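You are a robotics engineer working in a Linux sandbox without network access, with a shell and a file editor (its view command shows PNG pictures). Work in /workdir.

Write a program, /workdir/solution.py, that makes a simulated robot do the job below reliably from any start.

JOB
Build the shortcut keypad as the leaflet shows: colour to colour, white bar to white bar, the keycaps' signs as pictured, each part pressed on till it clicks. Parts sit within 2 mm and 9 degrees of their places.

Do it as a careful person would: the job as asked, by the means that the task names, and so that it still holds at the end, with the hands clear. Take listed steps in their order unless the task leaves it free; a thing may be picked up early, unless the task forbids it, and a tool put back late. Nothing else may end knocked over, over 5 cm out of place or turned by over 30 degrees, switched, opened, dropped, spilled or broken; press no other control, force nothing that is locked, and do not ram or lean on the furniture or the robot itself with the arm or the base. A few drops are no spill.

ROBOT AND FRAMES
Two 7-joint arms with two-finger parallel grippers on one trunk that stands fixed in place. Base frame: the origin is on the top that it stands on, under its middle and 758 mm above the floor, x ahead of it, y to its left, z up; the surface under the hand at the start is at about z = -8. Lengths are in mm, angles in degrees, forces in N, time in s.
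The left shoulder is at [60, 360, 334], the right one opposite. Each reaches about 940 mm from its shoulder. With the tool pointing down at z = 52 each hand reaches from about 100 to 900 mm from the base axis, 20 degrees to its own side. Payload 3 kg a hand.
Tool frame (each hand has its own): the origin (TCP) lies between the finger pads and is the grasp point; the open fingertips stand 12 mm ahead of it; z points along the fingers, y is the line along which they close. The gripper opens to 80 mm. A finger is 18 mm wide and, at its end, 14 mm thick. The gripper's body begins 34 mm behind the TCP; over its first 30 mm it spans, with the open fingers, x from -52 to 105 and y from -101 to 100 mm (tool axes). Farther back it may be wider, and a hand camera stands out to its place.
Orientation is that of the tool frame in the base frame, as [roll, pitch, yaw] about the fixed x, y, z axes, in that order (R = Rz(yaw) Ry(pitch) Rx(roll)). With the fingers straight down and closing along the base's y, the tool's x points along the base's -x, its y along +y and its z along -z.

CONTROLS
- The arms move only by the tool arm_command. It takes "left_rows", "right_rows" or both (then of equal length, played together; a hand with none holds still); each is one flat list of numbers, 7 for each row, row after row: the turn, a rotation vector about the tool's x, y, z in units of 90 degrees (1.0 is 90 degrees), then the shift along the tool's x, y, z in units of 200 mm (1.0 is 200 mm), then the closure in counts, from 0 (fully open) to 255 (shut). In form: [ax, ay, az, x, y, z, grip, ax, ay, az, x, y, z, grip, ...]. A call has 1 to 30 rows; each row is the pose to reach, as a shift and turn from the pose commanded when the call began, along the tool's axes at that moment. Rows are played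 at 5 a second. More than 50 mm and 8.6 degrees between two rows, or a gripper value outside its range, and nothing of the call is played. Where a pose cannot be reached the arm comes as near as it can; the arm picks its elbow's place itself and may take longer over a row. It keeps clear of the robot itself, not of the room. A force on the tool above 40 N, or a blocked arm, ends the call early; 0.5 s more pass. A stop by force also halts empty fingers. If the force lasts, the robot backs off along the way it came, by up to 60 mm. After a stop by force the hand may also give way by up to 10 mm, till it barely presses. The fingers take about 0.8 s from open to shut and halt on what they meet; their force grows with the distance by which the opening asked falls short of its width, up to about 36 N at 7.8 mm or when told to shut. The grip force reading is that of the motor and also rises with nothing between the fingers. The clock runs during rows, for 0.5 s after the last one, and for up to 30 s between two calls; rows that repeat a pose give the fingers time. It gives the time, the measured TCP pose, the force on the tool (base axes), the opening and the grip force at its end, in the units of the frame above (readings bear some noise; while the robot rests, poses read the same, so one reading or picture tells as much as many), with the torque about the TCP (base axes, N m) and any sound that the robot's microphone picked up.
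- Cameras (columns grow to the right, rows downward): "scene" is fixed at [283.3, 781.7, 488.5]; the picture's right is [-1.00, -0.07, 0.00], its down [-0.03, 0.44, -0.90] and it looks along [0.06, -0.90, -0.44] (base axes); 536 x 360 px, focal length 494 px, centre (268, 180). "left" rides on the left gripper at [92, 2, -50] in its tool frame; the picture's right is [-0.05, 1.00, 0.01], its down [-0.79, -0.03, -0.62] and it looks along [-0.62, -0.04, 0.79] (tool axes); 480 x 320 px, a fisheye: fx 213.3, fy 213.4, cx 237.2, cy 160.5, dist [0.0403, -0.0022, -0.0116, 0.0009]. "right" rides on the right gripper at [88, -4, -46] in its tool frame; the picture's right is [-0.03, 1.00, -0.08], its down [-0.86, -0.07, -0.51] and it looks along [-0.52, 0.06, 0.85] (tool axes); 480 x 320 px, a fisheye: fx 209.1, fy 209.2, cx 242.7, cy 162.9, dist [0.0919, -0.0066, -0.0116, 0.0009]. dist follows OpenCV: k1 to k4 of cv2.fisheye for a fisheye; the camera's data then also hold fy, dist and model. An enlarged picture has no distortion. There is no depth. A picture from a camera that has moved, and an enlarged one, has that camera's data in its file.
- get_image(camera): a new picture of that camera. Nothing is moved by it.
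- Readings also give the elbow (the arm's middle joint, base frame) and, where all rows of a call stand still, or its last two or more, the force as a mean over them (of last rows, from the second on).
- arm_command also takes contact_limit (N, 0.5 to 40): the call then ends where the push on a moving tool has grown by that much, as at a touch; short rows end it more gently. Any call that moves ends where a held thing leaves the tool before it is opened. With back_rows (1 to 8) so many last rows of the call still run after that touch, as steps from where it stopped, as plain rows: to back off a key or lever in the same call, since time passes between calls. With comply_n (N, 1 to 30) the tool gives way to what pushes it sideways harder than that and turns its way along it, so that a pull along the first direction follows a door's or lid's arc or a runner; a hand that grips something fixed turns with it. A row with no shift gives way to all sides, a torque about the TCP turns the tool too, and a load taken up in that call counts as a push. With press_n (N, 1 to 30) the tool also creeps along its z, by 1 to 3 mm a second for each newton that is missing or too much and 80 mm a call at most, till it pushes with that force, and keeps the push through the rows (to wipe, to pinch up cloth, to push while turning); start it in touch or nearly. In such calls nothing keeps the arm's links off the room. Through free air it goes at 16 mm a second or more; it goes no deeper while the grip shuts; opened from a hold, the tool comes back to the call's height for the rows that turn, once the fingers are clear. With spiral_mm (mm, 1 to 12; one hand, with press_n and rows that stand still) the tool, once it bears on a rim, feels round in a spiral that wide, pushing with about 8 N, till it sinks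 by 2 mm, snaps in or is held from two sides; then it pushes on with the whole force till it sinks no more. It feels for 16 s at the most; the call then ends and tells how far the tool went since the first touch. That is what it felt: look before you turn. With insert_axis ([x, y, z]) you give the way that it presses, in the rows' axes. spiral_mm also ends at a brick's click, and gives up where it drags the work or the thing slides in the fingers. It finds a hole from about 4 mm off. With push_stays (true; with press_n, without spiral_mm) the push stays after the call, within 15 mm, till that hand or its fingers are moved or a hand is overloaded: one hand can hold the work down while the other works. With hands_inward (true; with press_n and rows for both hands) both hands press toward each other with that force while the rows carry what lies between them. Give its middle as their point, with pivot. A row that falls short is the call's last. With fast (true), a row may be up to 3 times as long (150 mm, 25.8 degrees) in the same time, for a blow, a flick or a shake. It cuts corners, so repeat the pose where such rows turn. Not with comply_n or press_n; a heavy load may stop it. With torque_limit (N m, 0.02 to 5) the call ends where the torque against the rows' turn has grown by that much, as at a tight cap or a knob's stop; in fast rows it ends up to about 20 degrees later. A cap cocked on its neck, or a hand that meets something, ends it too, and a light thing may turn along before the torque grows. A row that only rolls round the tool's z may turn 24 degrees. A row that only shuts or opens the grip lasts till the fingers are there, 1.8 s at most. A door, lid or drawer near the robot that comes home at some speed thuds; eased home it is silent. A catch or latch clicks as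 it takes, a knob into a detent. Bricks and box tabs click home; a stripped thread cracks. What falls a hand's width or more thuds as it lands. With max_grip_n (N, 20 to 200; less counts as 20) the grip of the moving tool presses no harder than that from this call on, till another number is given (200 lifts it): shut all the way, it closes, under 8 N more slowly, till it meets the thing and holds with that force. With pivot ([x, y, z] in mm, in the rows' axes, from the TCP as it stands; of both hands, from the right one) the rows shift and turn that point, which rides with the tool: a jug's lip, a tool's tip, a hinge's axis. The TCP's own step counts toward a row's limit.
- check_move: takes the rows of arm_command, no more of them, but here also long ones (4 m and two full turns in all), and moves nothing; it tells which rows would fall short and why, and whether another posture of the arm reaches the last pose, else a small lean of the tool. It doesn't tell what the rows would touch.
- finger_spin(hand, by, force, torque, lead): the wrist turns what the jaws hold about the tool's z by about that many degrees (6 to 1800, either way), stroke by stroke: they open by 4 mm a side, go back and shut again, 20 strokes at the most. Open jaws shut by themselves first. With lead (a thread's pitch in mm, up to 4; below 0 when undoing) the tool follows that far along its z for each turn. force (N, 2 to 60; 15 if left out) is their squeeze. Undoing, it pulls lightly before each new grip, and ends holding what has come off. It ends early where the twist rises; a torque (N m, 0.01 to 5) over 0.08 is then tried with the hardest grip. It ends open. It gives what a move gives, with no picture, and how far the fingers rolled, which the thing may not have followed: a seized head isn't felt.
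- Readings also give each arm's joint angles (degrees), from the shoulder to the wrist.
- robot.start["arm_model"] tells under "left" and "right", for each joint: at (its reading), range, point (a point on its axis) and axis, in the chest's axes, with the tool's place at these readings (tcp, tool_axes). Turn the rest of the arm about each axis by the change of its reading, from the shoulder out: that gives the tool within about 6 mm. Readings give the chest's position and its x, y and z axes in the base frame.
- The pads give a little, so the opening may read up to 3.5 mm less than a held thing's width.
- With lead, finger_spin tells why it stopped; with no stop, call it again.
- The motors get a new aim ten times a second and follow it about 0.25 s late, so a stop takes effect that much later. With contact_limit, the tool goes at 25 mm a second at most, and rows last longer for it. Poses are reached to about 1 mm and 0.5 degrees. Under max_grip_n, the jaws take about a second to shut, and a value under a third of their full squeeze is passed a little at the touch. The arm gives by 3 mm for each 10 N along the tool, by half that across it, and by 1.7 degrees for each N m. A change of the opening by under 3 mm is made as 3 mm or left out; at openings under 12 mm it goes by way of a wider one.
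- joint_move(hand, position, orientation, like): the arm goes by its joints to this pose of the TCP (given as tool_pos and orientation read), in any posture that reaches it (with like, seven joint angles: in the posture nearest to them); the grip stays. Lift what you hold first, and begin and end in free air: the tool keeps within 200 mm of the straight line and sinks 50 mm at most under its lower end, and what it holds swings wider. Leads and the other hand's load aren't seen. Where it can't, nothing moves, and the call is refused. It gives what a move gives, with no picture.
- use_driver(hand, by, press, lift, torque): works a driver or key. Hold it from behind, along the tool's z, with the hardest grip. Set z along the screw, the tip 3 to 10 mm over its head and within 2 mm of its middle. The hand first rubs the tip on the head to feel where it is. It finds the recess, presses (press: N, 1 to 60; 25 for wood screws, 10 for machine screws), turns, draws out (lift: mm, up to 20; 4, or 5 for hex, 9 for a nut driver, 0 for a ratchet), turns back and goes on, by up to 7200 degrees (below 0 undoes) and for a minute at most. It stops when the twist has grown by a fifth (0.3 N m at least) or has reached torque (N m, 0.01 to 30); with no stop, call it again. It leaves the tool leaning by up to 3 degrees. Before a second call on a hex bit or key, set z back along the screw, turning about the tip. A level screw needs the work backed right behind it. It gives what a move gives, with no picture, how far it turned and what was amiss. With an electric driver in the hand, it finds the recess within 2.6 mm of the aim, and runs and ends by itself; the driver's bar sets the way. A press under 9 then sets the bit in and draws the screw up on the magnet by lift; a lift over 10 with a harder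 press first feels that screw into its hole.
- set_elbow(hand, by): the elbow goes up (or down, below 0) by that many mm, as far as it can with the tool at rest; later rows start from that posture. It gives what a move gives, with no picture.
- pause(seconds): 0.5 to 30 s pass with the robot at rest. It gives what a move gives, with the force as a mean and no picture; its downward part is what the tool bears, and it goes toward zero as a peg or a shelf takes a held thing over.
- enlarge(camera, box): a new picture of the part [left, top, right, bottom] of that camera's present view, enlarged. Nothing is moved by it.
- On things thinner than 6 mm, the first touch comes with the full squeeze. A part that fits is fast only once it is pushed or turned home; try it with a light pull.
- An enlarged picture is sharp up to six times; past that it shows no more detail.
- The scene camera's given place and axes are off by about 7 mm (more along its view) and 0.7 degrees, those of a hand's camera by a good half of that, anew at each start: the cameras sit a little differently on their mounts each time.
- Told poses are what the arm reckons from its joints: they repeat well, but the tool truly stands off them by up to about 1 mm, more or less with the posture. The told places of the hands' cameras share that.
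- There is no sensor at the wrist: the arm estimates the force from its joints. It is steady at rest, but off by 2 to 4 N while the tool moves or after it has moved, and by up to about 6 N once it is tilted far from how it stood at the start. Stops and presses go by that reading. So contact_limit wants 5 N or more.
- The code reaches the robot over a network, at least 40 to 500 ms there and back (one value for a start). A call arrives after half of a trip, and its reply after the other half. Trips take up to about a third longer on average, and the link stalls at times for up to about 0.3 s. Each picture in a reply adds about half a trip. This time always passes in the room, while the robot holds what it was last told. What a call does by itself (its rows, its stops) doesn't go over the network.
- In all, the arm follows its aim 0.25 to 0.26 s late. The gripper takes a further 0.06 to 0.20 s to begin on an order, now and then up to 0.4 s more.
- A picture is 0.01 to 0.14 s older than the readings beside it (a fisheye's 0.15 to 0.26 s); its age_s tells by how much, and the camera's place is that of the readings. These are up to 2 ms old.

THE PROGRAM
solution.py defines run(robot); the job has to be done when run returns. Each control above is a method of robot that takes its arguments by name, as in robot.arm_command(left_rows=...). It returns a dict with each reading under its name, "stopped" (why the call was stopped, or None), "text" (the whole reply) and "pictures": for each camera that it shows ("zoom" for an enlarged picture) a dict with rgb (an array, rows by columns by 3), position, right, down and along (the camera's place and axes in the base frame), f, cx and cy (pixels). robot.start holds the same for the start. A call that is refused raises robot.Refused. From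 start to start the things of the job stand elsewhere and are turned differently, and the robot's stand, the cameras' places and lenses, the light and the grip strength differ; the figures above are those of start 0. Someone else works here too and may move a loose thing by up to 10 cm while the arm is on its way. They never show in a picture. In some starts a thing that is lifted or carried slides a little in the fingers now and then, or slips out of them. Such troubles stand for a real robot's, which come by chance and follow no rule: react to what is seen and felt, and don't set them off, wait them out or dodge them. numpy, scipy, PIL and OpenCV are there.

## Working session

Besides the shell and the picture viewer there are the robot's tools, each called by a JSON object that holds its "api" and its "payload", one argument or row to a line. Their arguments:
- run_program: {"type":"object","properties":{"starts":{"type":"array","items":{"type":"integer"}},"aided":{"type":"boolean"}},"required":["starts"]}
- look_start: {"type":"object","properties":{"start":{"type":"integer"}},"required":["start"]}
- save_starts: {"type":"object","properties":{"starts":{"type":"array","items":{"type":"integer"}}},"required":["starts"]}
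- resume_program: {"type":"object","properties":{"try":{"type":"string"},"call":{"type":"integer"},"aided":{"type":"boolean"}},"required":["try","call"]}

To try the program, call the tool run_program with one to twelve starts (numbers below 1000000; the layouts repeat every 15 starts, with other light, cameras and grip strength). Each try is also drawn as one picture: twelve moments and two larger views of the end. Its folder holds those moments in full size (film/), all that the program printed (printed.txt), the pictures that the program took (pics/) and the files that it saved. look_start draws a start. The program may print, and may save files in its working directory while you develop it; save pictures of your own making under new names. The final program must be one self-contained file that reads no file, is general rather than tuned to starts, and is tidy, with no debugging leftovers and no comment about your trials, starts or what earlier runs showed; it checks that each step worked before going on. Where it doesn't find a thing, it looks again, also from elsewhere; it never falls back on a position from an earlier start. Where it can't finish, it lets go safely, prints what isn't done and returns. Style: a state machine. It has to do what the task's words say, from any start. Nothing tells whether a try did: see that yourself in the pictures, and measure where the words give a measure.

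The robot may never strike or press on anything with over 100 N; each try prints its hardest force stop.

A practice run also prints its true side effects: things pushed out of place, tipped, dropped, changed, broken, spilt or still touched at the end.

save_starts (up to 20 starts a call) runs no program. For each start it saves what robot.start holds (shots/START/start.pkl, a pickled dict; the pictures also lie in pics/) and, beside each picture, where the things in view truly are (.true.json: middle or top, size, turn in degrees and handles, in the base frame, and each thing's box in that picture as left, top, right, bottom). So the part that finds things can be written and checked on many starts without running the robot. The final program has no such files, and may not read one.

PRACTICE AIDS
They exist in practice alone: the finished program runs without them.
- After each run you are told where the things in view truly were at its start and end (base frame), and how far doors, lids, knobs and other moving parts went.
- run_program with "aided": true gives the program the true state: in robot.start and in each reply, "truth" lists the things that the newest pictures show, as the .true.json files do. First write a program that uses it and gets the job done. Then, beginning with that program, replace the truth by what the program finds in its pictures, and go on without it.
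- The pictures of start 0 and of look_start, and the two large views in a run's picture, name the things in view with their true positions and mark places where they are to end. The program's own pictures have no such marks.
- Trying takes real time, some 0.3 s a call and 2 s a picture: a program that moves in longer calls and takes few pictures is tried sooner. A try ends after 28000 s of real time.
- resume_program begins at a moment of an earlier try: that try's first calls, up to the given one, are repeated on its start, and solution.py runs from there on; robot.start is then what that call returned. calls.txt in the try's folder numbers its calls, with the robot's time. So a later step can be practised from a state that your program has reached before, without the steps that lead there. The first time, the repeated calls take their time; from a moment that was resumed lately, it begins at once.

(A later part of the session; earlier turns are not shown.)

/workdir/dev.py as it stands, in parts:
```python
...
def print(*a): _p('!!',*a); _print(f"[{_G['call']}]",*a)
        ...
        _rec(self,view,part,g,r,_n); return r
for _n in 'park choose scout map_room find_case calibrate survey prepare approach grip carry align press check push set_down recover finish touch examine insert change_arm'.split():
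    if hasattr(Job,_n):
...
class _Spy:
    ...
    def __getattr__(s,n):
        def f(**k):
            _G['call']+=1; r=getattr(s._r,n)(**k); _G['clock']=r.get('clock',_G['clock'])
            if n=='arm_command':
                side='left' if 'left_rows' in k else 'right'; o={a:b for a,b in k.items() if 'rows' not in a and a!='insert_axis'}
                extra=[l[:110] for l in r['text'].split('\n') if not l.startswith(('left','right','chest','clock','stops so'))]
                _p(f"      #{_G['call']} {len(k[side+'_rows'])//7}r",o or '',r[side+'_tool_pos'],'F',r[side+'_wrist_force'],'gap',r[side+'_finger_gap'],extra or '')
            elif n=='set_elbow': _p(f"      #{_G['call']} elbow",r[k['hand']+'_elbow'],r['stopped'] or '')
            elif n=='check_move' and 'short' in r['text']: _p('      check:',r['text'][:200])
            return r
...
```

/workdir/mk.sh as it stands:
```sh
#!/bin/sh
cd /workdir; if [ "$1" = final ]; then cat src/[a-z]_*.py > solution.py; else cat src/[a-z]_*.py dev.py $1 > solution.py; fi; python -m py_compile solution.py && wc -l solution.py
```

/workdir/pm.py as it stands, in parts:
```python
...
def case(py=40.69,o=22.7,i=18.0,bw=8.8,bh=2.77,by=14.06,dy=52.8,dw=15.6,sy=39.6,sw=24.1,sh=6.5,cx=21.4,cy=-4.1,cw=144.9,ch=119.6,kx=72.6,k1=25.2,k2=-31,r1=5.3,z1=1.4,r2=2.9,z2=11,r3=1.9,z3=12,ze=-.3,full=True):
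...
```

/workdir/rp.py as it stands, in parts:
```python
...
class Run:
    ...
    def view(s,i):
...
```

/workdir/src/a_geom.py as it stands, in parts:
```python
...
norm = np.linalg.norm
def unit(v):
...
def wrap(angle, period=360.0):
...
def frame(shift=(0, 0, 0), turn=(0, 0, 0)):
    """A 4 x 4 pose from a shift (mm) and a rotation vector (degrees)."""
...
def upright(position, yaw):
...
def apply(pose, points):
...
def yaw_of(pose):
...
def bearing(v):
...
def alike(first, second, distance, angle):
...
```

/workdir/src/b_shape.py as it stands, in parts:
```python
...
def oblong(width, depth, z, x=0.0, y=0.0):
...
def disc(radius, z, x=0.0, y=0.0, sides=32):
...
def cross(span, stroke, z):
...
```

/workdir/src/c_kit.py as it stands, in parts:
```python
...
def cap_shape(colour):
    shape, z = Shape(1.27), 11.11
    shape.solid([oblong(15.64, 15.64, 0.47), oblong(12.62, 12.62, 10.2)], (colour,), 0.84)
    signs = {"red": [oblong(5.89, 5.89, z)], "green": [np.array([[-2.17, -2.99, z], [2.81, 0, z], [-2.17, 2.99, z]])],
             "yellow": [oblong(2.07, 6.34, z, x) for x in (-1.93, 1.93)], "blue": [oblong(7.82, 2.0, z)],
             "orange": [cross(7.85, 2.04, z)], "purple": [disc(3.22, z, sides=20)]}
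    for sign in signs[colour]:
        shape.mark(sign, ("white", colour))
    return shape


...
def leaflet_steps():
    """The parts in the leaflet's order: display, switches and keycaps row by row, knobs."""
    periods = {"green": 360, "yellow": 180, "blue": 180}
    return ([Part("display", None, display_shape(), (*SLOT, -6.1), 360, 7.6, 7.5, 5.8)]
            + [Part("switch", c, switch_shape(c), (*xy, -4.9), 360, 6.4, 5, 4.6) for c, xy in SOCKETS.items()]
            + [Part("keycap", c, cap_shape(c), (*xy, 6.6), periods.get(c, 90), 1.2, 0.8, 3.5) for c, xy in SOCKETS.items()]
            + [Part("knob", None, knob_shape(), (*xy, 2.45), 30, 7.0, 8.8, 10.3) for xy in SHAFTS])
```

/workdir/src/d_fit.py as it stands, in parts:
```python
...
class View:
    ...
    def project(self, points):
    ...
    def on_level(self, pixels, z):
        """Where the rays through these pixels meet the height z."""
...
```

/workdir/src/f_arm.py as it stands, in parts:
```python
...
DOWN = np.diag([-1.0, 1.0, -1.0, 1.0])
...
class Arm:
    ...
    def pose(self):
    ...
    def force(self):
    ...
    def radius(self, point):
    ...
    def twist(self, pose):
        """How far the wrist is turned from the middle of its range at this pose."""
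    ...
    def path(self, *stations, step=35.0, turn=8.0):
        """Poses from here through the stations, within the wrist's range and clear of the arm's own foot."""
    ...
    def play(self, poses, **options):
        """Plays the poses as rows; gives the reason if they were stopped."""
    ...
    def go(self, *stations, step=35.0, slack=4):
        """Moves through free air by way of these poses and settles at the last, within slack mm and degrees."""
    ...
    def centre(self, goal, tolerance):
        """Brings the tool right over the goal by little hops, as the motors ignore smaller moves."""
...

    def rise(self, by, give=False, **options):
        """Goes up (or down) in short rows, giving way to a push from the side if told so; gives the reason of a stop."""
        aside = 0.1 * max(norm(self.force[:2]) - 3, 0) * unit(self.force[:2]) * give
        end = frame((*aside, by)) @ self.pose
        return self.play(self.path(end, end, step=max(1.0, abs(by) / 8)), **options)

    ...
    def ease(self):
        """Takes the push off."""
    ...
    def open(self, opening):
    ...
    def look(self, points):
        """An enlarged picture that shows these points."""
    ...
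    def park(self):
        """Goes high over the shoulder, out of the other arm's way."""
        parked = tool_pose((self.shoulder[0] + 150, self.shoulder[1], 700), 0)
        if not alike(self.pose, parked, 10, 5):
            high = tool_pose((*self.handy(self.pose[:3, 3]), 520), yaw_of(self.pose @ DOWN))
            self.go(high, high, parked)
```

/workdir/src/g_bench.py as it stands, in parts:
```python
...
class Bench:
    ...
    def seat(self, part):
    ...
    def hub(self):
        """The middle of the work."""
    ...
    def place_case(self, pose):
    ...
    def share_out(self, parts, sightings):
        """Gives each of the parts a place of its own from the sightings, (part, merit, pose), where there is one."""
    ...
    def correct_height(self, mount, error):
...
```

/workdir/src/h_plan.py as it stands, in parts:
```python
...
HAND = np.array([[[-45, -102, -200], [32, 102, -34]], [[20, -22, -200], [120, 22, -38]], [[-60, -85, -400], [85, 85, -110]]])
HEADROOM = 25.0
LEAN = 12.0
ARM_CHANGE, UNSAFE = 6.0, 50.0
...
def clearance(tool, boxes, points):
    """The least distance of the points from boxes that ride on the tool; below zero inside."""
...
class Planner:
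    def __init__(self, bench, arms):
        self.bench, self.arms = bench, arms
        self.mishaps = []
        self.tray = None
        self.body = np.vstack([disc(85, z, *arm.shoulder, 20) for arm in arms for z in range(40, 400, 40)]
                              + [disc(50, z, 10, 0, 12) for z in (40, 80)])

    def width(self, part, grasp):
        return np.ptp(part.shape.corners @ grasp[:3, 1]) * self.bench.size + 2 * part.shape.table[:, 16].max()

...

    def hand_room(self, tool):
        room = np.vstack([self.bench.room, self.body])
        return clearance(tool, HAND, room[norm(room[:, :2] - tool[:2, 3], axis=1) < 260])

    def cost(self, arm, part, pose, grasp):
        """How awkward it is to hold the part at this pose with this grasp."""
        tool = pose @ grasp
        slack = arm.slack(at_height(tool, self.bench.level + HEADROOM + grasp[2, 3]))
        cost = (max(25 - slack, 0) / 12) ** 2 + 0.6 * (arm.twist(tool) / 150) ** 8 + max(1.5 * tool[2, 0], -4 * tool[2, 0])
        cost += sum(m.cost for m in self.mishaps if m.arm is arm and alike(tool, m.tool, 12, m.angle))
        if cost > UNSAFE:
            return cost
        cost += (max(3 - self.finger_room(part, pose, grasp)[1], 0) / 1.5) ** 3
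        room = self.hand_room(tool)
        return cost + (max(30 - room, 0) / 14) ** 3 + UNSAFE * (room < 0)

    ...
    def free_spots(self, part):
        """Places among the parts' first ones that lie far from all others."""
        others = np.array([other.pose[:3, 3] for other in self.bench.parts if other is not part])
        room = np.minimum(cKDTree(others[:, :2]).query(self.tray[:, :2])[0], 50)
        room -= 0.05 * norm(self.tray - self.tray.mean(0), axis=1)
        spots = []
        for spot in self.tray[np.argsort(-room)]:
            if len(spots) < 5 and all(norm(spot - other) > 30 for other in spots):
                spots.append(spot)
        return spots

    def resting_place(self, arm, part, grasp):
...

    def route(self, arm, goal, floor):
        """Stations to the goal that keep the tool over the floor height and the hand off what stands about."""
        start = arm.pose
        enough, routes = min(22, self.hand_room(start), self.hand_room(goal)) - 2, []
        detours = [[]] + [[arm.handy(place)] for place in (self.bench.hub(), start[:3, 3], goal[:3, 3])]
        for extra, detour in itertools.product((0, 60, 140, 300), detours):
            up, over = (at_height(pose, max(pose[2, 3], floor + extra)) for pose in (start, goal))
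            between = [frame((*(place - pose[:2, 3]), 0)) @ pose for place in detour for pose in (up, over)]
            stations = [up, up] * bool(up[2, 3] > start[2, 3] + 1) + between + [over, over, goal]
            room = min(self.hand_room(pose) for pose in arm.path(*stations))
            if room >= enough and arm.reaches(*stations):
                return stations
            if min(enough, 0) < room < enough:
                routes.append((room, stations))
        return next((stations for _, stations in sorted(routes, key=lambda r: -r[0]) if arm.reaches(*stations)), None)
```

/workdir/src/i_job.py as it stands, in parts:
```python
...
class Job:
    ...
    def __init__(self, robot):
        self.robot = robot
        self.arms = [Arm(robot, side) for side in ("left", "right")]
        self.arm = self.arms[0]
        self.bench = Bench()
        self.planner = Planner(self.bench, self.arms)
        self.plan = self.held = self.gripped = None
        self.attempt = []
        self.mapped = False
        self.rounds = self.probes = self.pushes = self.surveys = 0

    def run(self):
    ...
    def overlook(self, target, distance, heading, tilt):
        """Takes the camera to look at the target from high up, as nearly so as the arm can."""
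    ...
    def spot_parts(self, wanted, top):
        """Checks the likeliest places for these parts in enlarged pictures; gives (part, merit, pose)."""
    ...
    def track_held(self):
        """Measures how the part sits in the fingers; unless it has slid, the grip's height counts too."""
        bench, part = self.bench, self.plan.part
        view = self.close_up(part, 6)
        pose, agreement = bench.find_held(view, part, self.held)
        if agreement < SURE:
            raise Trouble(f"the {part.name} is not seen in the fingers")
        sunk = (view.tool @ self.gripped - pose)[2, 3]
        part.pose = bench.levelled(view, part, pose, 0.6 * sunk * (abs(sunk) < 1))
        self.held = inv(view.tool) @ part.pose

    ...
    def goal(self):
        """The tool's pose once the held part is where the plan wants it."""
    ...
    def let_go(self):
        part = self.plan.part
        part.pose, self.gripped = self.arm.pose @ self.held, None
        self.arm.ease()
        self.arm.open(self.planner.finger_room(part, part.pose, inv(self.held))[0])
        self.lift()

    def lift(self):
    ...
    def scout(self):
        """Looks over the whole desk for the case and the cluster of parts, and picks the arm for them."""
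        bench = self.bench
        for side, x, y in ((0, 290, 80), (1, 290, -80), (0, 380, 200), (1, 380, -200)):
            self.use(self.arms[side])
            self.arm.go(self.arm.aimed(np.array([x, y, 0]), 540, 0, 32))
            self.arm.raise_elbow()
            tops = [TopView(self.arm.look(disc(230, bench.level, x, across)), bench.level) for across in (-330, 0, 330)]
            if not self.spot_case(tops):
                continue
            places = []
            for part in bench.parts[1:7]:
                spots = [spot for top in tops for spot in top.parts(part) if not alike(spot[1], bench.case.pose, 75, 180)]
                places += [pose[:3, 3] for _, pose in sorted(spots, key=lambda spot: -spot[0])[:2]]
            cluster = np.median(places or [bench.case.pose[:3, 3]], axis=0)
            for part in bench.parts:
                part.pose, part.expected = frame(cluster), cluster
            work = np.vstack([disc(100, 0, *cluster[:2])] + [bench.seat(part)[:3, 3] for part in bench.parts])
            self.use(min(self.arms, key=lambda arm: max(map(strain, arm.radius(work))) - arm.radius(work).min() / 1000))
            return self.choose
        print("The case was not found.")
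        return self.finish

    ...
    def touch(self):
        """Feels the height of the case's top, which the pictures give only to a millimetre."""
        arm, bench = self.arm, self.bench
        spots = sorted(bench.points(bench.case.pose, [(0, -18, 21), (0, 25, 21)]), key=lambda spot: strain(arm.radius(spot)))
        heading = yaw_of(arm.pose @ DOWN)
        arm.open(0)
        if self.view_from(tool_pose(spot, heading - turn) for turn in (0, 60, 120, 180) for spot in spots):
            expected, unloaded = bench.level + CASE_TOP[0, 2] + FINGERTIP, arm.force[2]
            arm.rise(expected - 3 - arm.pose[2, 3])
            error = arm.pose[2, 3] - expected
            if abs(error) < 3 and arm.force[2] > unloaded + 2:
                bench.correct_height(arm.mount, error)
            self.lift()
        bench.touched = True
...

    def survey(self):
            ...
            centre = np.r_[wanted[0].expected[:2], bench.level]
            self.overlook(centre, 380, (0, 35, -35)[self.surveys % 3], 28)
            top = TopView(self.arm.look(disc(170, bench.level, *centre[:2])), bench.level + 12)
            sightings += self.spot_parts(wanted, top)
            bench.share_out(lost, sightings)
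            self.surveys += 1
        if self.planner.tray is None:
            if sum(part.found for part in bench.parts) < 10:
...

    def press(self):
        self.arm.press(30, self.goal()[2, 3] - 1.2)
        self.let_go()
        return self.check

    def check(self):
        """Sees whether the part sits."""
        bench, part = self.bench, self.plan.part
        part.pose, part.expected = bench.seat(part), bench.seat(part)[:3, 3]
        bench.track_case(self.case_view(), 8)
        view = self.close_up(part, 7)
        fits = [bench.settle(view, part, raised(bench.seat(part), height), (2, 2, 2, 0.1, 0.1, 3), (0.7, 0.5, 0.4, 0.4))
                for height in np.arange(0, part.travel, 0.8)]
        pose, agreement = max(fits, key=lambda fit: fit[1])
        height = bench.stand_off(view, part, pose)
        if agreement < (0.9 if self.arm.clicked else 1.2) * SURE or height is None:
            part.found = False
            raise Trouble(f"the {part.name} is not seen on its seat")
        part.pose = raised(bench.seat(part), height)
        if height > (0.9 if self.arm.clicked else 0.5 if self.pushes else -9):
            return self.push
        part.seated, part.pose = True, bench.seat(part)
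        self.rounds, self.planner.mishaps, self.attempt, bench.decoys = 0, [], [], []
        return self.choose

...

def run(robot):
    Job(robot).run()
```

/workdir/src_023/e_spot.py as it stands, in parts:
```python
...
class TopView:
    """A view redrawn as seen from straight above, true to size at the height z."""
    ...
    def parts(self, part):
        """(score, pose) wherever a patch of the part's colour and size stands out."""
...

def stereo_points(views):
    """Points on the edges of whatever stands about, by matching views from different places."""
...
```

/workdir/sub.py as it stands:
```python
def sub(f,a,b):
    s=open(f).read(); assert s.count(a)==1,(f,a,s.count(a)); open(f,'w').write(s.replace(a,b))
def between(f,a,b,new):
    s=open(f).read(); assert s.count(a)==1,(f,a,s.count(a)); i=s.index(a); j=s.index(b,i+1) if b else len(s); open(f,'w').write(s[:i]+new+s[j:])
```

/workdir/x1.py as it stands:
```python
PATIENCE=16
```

```bash
cd /workdir && cat > t14.py <<'E'
exec(open('rp.py').read())
from collections import defaultdict,Counter
O=pickle.load(open('runs/030_start39/body.pkl','rb')); S=defaultdict(list)
print(Counter(o[5] for o in O))
for c,d,z,h,D,w in O: S[c[1],d,z].append((round(wrap(h-d-180)),int(D),w))
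for k,v in S.items(): print(*k,' '.join(f"{a}:{b}{'j' if 'joint' in w else ''}" for a,b,w in sorted(v)))
E
python t14.py
```

```text
Counter({"the arm would meet the robot's body": 177, 'the arm would meet the other arm': 14, 'joint 4 at its end (1 is at the shoulder)': 1})
360.0 -15 35 -172:206 -152:194 -132:164 -112:194 -92:200 -72:194 -52:176 -32:152 -12:152 8:152 28:152 48:170 68:194 88:200 108:194 168:206
360.0 -15 60 -172:206 -152:200 -132:164 -112:194 -92:200 -72:194 -52:176 -32:152 -12:152 8:152 28:152 48:170 68:194 88:200 108:194 168:206
360.0 -35 35 -171:206 -151:194 -131:164 -111:194 -91:200 -71:194 -51:176 -31:152 -11:152 9:152 29:152 49:176 69:194 89:200 109:200 129:182
360.0 -35 60 -171:206 -151:194 -131:176 -111:194 -91:200 -71:194 -51:176 -31:152 -11:152 9:152 29:152 49:170 69:194 89:200 109:200 129:176
360.0 -60 35 -142:176 -122:182 -102:200 -82:200 -62:188 -42:158 -22:152 -2:152 18:152 38:164 58:188 78:200 98:200 118:188 138:170 158:200
360.0 -60 60 -142:176 -122:182 -102:200 -82:200 -62:188 -42:158 -22:158 -2:158 18:158 38:158 58:188 78:200 98:200 118:188 138:164 158:200
0.0 -30 35 -179:134 -159:116 -139:80 -119:104 -99:128 -79:128 -59:98 -39:74 -19:80 1:80 21:80 41:80 61:104 81:128 101:128 121:98
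0.0 -30 60 -179:116 -159:86 -139:80 -119:98 -99:122 -79:128 -59:98 -39:74 -19:68 1:62 21:68 41:80 61:98 81:116 101:122 121:230j
0.0 0 35 -169:128 -149:74 -129:92 -109:122 -89:128 -69:122 -49:86 -29:80 -9:80 11:80 31:80 51:92 71:122 91:128 151:92 171:128
0.0 0 60 -169:116 -149:68 -129:86 -109:116 -89:116 -69:110 -49:86 -29:68 -9:68 11:68 31:68 51:86 71:116 91:116 151:68 171:116
0.0 30 35 -174:134 -154:98 -134:86 -114:110 -94:128 -74:128 -54:92 -34:74 -14:80 6:80 26:80 46:86 66:116 126:122 146:68 166:128
0.0 30 60 -174:128 -154:62 -134:80 -114:98 -94:122 -74:122 -54:92 -34:68 -14:68 6:62 26:62 46:80 66:98 126:110 146:68 166:116
```

```bash
cd /workdir && sed -i 's/^P=np.array.*/P=np.array([15.64,12.62,0.47,10.2,0.84,11.11,5.89,-2.17,2.99,2.81,2.07,6.34,1.93,7.82,2.0,7.85,2.04,3.22])/; s/ and e\[.state.\] in(.approach.,.check.)/ and e["state"]=="approach"/' ba.py && python ba.py 029_start33 029_start35 029_start37 029_start42 023_start21 018_start17 2>/dev/null | tail -8; grep -h "find_held" runs/029_start3[357]/log.txt | grep keycap | sed -e 's/  */ /g' -e 's/\[[^d]*d / /' -e 's/hue.*//' -e 's/find_held//' -e 's/ keycap//'| paste - - | head -20
```

```text
0.979 0.025 {'bottom': 15.35, 'top': 12.47, 'zlow': 0.44, 'ztop': 10.01, 'round': 1.01, 'zsign': 11.11, 'red': 5.89, 'gx0': -2.15, 'gy': 2.98, 'gx1': 2.82, 'yw': 2.07, 'yl': 6.34, 'yx': 1.94, 'bl': 7.84, 'bw': 2.0, 'ol': 7.85, 'ow': 2.03, 'pr': 3.22}
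0.979 0.025 {'bottom': 15.35, 'top': 12.46, 'zlow': 0.44, 'ztop': 10.01, 'round': 1.01, 'zsign': 11.11, 'red': 5.89, 'gx0': -2.15, 'gy': 2.98, 'gx1': 2.82, 'yw': 2.07, 'yl': 6.34, 'yx': 1.94, 'bl': 7.84, 'bw': 2.0, 'ol': 7.85, 'ow': 2.03, 'pr': 3.22}
('029_start33', 'approach') [ 0.8  0.5 -0.2 -0.2  0.3  0.2  0.2  0.6  0.7  0.3  0.3  0.9  0.5  0.2]
('029_start35', 'approach') [-0.1 -0.  -0.3 -0.1 -0.6 -0.1  0.4 -0.   0.1 -0.2  0.2 -0.3]
('029_start37', 'approach') [-0.6  0.3 -0.3 -0.4  0.5  0.2  0.5  0.2  0.3 -0.2  0.6  0.1]
('029_start42', 'approach') [-2.4 -0.3 -0.3 -0.5]
('023_start21', 'approach') [-0.1 -0.3 -0.   0.3 -0.6 -0.2 -0.2 -0.3  0.3 -0.   0.  -0.  -0.2 -0.4]
('018_start17', 'approach') [-0.2  0.1 -0.  -0.1 -0.3 -0.1 -0.  -0.1]
  v86 yellow q=0.96  [0.35 0.59 0.53][ 0.3 -0.8 0.1] 	  v88 yellow q=0.91  [0.25 0.32 0.2 ][ 0.1 -0.3 -0.4] 
  v96 green q=0.98  [-0.42 0.08 -0.19][-1. 0.2 3.7] 	  v98 green q=0.87  [-0.02 -0.06 0.03][-0.3 0.2 -0.4] 
  v104 red q=0.92  [-0.43 -0.45 1.43][-0.9 0. 1.3] 	  v106 red q=0.85  [ 0.8 0.01 -0.52][ 0.4 -0.5 -0. ] 
  v108 red q=0.82  [-0.35 0.06 0.33][-0. -0. -0.] 	  v119 purple q=0.95  [-1.84 0.13 -1.01][0.3 1.3 0.3] 
  v121 purple q=0.77  [ 0.07 -0.02 -0.02][ 0. -0.3 -0.1] 	  v127 orange q=1.00  [ 0.86 -1.19 0.45][-0.5 0.3 -0.8] 
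  v129 orange q=0.93  [-0.51 -0.6 0.43][-0.2 0.2 0.1] 	  v135 blue q=1.00  [-0.39 -0.41 0.54][ 0.6 -0.2 0.1] 
  v137 blue q=0.94  [-0.57 0.47 0.38][ 0.2 0.4 -0.2] 	  v89 yellow q=0.96  [ 0.34 -0.05 0.06][-0.3 0.1 0.2] 
  v91 yellow q=0.96  [ 0.02 -0.04 0.02][-0.1 0. 0.1] 	  v97 green q=0.96  [ 0.07 -0.43 0.47][-1.1 0.5 -0.8] 
  v99 green q=0.97  [ 0.26 -0.16 0.24][-0. 0.1 0.4] 	  v105 red q=0.98  [ 0.29 0.19 -0.23][-0.2 -0.3 -0.4] 
  v107 red q=0.94  [-0.16 0.26 -0.2 ][-0.1 -0. 0.2] 	  v113 purple q=0.95  [ 0.05 -0.07 -0.18][ 0. 0.6 -0.5] 
  v115 purple q=0.92  [ 0.13 -0.02 -0.01][ 0.2 -0.2 0.2] 	  v121 orange q=0.99  [ 0.16 -0.04 -0.11][-0.4 0.2 0.2] 
  v123 orange q=0.92  [ 0.04 0.04 -0.07][-0. 0.4 -0.2] 	  v129 blue q=0.91  [-0.05 0.26 0.03][-0.1 0.1 -0.1] 
  v131 blue q=0.87  [ 0.17 0.04 -0.13][-0.1 0.2 0.1] 	  v87 yellow q=0.85  [ 0.2 -0.47 0.14][ 0.2 -0.1 -0.1] 
  v89 yellow q=0.94  [ 0.02 -0.01 -0.05][-0.3 0.1 -0.3] 	  v95 green q=0.98  [-0.46 -0.14 -0.13][ 0.3 -0.4 -0.2] 
  v97 green q=0.96  [-0.13 0.13 -0.18][-0.3 -1. -0.2] 	  v103 red q=0.99  [ 0.06 -0.06 -0.22][ 0.4 0.1 -0.3] 
  v105 red q=0.96  [-0.14 -0.22 -0.16][ 0.1 -0.1 -0.1] 	  v111 purple q=0.75  [ 0.2 -0.18 0.26][0.2 0.4 0.2] 
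  v113 purple q=0.71  [0.18 0.09 0.06][-0.2 -0.6 0.3] 	  v119 orange q=1.00  [-0.09 -0.36 0.24][ 0.2 -1. -0.3] 
  v121 orange q=0.93  [ 0.01 -0.09 0.06][-0.5 0. -0. ] 	  v127 blue q=0.99  [0.17 0.46 0.04][-0.1 -0.1 -0.1] 
  v129 blue q=0.96  [ 0.03 -0.02 -0.02][-0.1 -0.6 -0.6] 	
```

```bash
cd /workdir && cat > t15.py <<'E'
exec(open('rp.py').read())
for d in sorted(glob.glob('runs/029_*')+glob.glob('runs/023_*')+glob.glob('runs/018_start17')+glob.glob('runs/03[2-9]_*')):
    try: R=Run(d[5:])
    except Exception: continue
    e0=next(e for e in R.log if e['state']=='scout' and e['q']>.5); e=next((e for e in R.log if e['state']=='approach'),R.log[-1])
    P=np.array([p[0][:2,3] for p in e['parts'][:13] if p[1]]); true=(P.min(0)+P.max(0))/2
    k=e0['view']; k=min(x['view'] for x in R.log); tops=[TopView(R.view(i),15) for i in(k-3,k-2,k-1)]; b=Bench(); v=R.view(e0['view']); case=upright(v.on_level(v.project(e0['pose'][:3,3]),15),yaw_of(e0['pose']))
    places=[]; allp=[]
    for part in b.parts[1:7]:
        spots=sorted([s for top in tops for s in top.parts(part) if not alike(s[1],case,75,180)],key=lambda s:-s[0])
        places+=[p[:2,3] for _,p in spots[:2]]; allp+=[(s,*p[:2,3]) for s,p in spots[:5]]
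    A=np.array(allp); w=A[:,0]**2; near=norm(A[:,None,1:]-A[:,1:],axis=2)<110; m=near[(near@w).argmax()]; c=np.average(A[m,1:],0,w[m])
    m=norm(A[:,1:]-c,axis=1)<130; c=np.average(A[m,1:],0,A[m,0])
    print(d[5:],true.round(),'old',(np.median(places,0)-true).round(),'new',(c-true).round(),'in',w[m].sum().round(1),'out',w[~m].sum().round(1))
E
python t15.py
```

```text
018_start17 [289. -81.] old [-10.  16.] new [-3. -7.] in 6.4 out 0.3
023_start16 [ 358. -394.] old [ 1. 11.] new [10. -1.] in 3.0 out 0.6
023_start18 [ 380. -381.] old [  3. -12.] new [ 8. -4.] in 1.9 out 0.7
023_start19 [ 287. -161.] old [ -2. -12.] new [6. 7.] in 8.1 out 2.2
023_start20 [303. -47.] old [4. 2.] new [-2. 10.] in 5.0 out 2.1
023_start21 [ 260. -162.] old [-5.  8.] new [-12.   6.] in 8.1 out 1.6
023_start30 [207. -98.] old [  8. -35.] new [-3. 16.] in 4.8 out 2.4
029_start31 [ 358. -395.] old [-14.  11.] new [ 1. 16.] in 2.3 out 0.4
029_start33 [ 380. -380.] old [7. 9.] new [ 2. -3.] in 2.6 out 1.0
029_start35 [303. -47.] old [ 7. 11.] new [7. 0.] in 4.4 out 1.1
029_start37 [ 250. -106.] old [-3. 33.] new [-2.  2.] in 5.3 out 1.2
029_start39 [239.  22.] old [ 41. -18.] new [ 8. 15.] in 3.4 out 3.9
029_start42 [254.  53.] old [45. 81.] new [ 4. 37.] in 6.4 out 3.7
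```

```bash
cd /workdir && cat > e.py <<'E'
from sub import *
f='src/c_kit.py'
sub(f,"[oblong(15.64, 15.64, 0.47), oblong(12.62, 12.62, 10.2)], (colour,), 0.84)","[oblong(15.36, 15.36, 0.44), oblong(12.47, 12.47, 10.02)], (colour,), 1.0)")
sub(f,"(*xy, 6.6), periods","(*xy, 6.8), periods")

f='src/e_spot.py'
sub(f,'''def stereo_points(''','''def densest(spots, near):
    """The middle of the strongest cluster of (score, pose); those far from the point near count less."""
    places = np.array([near] + [pose[:3, 3] for _, pose in spots])
    weights = np.array([0.01] + [score for score, _ in spots]) / (1 + (norm(places - near, axis=1) / 350) ** 4)
    middle = places[((norm(places[:, None] - places, axis=2) < 110) @ weights ** 2).argmax()]
    for _ in range(2):
        middle = np.average(places, 0, weights * (norm(places - middle, axis=1) < 125))
    return middle


def stereo_points(''')

f='src/f_arm.py'
sub(f,'''        if not alike(self.pose, parked, 10, 5):''','''        if not alike(self.pose, parked, 60, 60):''')
sub(f,"self.go(high, high, parked)","self.go(high, high, parked, slack=60)")

f='src/h_plan.py'
sub(f,'''HEADROOM = 25.0
''','''# How near the robot lets the tool come to its mast, by the angle between the mast and the tool's heading.
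KEEP_OFF = np.array([[0, 35, 50, 70, 90, 110, 132, 152, 180], [83, 85, 103, 123, 131, 127, 104, 127, 137]])
HEADROOM = 25.0
''')
between(f,'        self.body = np.vstack(','    def width(','''
''')
between(f,'    def hand_room(','    def cost(','''    def hand_room(self, tool):
        room = self.bench.room
        return clearance(tool, HAND, room[norm(room[:, :2] - tool[:2, 3], axis=1) < 260])

    def body_room(self, tool):
        """How far the hand is from where the robot stops it, at its mast and at the thicker feet of its arms."""
        posts = np.array([(0, 0)] + [arm.shoulder for arm in self.arms])
        toward = posts - apply(tool, [(0, 0, -50), (0, 0, -150)])[:, None, :2]
        return (norm(toward, axis=2) - (0, 74, 74) - np.interp(abs(wrap(bearing(toward.T).T - yaw_of(tool @ DOWN))), *KEEP_OFF)).min()

''')
sub(f,'''        cost = (max(25 - slack, 0) / 12) ** 2 + 0.6 * (arm.twist(tool) / 150) ** 8 + max(1.5 * tool[2, 0], -4 * tool[2, 0])
''','''        cost = sum((max(25 - margin, 0) / 14) ** 2 + 10 * (margin < 2) for margin in (slack, self.body_room(tool)))
        cost += 0.6 * (arm.twist(tool) / 150) ** 8 + max(1.5 * tool[2, 0], -4 * tool[2, 0])
''')
sub(f,'''    def route(''','''    def case_shift(self, arm):
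        """A short slide of the case along the parts' board, if its seats lie too close to an arm's foot; else None."""
        bench = self.bench
        seats = np.array([bench.seat(part)[:3, 3] for part in bench.parts])
        along = np.cross(unit((bench.centre(bench.case) - self.tray.mean(0)) * (1, 1, 0)), (0, 0, 38))

        def cramped(shift):
            return sum(max(200 - radius, 0) for other in self.arms for radius in other.radius(seats + shift))

        return min(along, -along, key=cramped) if cramped(0) > 30 else None

    def route(''')

f='src/i_job.py'
sub(f,"        self.mapped = False\n","        self.mapped = self.shifted = False\n")
between(f,'''            places = []
            for part in bench.parts[1:7]:''','''            for part in bench.parts:
                part.pose, part.expected''','''            spots = []
            for part in bench.parts[1:7]:
                seen = [spot for top in tops for spot in top.parts(part) if not alike(spot[1], bench.case.pose, 75, 180)]
                spots += sorted(seen, key=lambda spot: -spot[0])[:5]
            cluster = densest(spots, bench.centre(bench.case))
''')
between(f,'''            arm.rise(expected - 3 - arm.pose[2, 3])''','''            self.lift()
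        bench.touched''','''            arm.rise(expected + 2 - arm.pose[2, 3])
            for _ in range(5):
                arm.rise(-2, step=0.4)
                if arm.force[2] > unloaded + 6:
                    bench.correct_height(arm.mount, np.clip(arm.pose[2, 3] - expected, -4, 4))
                    break
''')
between(f,'''            self.overlook(centre, 380, (0, 35, -35)''','''        if self.planner.tray is None:''','''            self.overlook(centre, 380, (0, 35, -35)[self.surveys % 3], 28)
            top = TopView(self.arm.look(disc(170 + 30 * (self.surveys % 4), bench.level, *centre[:2])), bench.level + 12)
            sightings += self.spot_parts(wanted, top)
            bench.share_out(lost, sightings)
            self.surveys += 1
''')
between(f,'    def press(self):','    def check(','''    def press(self):
        """Presses the part on, with the hardest grip where its shape bears that."""
        arm = self.arm
        if self.plan.part.kind != "keycap":
            arm.opening = 0
        arm.press(30, self.goal()[2, 3] - 1.2)
        arm.ease()
        return self.slide_case if arm.clicked and arm.opening == 0 and not self.shifted else self.release

    def slide_case(self):
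        """Draws the case, by the part just pressed on, to where all its seats can be reached."""
        arm, bench, start = self.arm, self.bench, self.arm.pose
        shift, self.shifted = self.planner.case_shift(), True
        if shift is not None:
            end = frame(shift + (0, 0, 0.7)) @ start
            arm.play(arm.path(end, end, step=4), contact_limit=12)
            bench.place_case(frame((*(arm.pose - start)[:2, 3], 0)) @ bench.case.pose)
        return self.release

    def release(self):
        self.let_go()
        return self.check

''')
sub(f,'''        self.rounds, self.planner.mishaps, self.attempt, bench.decoys = 0, [], [], []
''','''        self.rounds = self.surveys = 0
        self.planner.mishaps, self.attempt, bench.decoys = [], [], []
''')
between(f,'''        self.lift()
        if self.bench.case.pose is not None:''','def run(robot)','''        arm.rise(max(self.bench.level + 110 - arm.pose[2, 3], 0), step=20)
        if self.bench.case.pose is not None:
            self.overlook(self.bench.hub(), 380, 0, 28)


''')
sub('src/h_plan.py','def case_shift(self, arm):','def case_shift(self):')
sub('src/h_plan.py','for other in self.arms for radius in other.radius','for arm in self.arms for radius in arm.radius')
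sub('src/f_arm.py','def rise(self, by, give=False, **options):','def rise(self, by, step=None, give=False, **options):')
sub('src/f_arm.py','step=max(1.0, abs(by) / 8))','step=step or max(1.0, abs(by) / 8))')
sub('dev.py',"insert change_arm'","insert change_arm slide_case release'")
sub('dev.py',"'clock','stops so')","'clock','stops so','head pan')")
E
python e.py && ./mk.sh x1.py && python t13.py
```

```text
1739 solution.py
023_start16 r0.0:0/0 r0.0:0/0 r0.0:0/0 r0.3:0/0 r7.0:0/12*o r0.7:0/12 r0.0:0/0 r3.1:0/0*b r0.1:0/0 r0.0:37/0 r0.1:-37/0 r0.0:-37/0 r0.0:37/0 r0.0:-37/0 r0.0:-37/0 r0.0:30/0 r0.0:30/0 3.6
023_start18 r2.8:0/12 r0.1:0/0 r0.3:0/0 r1.5:0/12 r1.5:0/0 r0.0:0/0 r0.3:0/0 r0.0:-37/0 r3.7:0/12*g r0.1:37/0 r1.3:37/0 r0.0:-37/0 r0.0:-37/0 r0.0:-37/0 r0.0:0/0 r0.0:30/0 4.1
023_start20 r0.2:0/0 r0.1:0/0 r2.8:0/12 r0.1:0/0 r0.0:0/0 r0.0:0/0 r0.5:0/0 r0.0:37/0 r0.0:-37/0 r0.0:37/0 r0.0:-37/0 r0.0:37/0 r0.0:37/0 r0.0:30/0 r66.6:0/-12 1.9
023_start30 r1.0:0/12 r0.2:0/0 r0.1:0/0 r0.0:0/0 r0.2:0/0 r0.0:0/0 r1.5:0/0 r0.0:37/0 r0.0:-37/0 r0.0:37/0 r0.0:-37/0 r0.0:37/0 r0.0:37/0 l6.0:-30/0 l0.0:0/0 1.6
023_start21 l0.0:0/0 l0.3:0/0 l0.0:0/0 l0.0:0/0 l0.2:0/0 l3.0:0/0*o l0.0:0/0 l0.0:0/0 l0.0:-37/0 l0.0:-37/0 l0.0:-37/0 l0.0:37/0 l0.0:-37/0 l0.0:-37/0 l0.4:30/0 l0.0:0/0 2.9
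```

```bash
cd /workdir && cat > e.py <<'E'
from sub import *
f='src/i_job.py'
sub(f,'''                arm.rise(-2, step=0.4)
                if arm.force[2] > unloaded + 6:
''','''                before = arm.pose[2, 3]
                arm.rise(-2, step=0.4)
                if arm.force[2] > unloaded + 3 and arm.pose[2, 3] > before - 0.7:
''')
E
python e.py && ./mk.sh x1.py
```

```text
1740 solution.py
```

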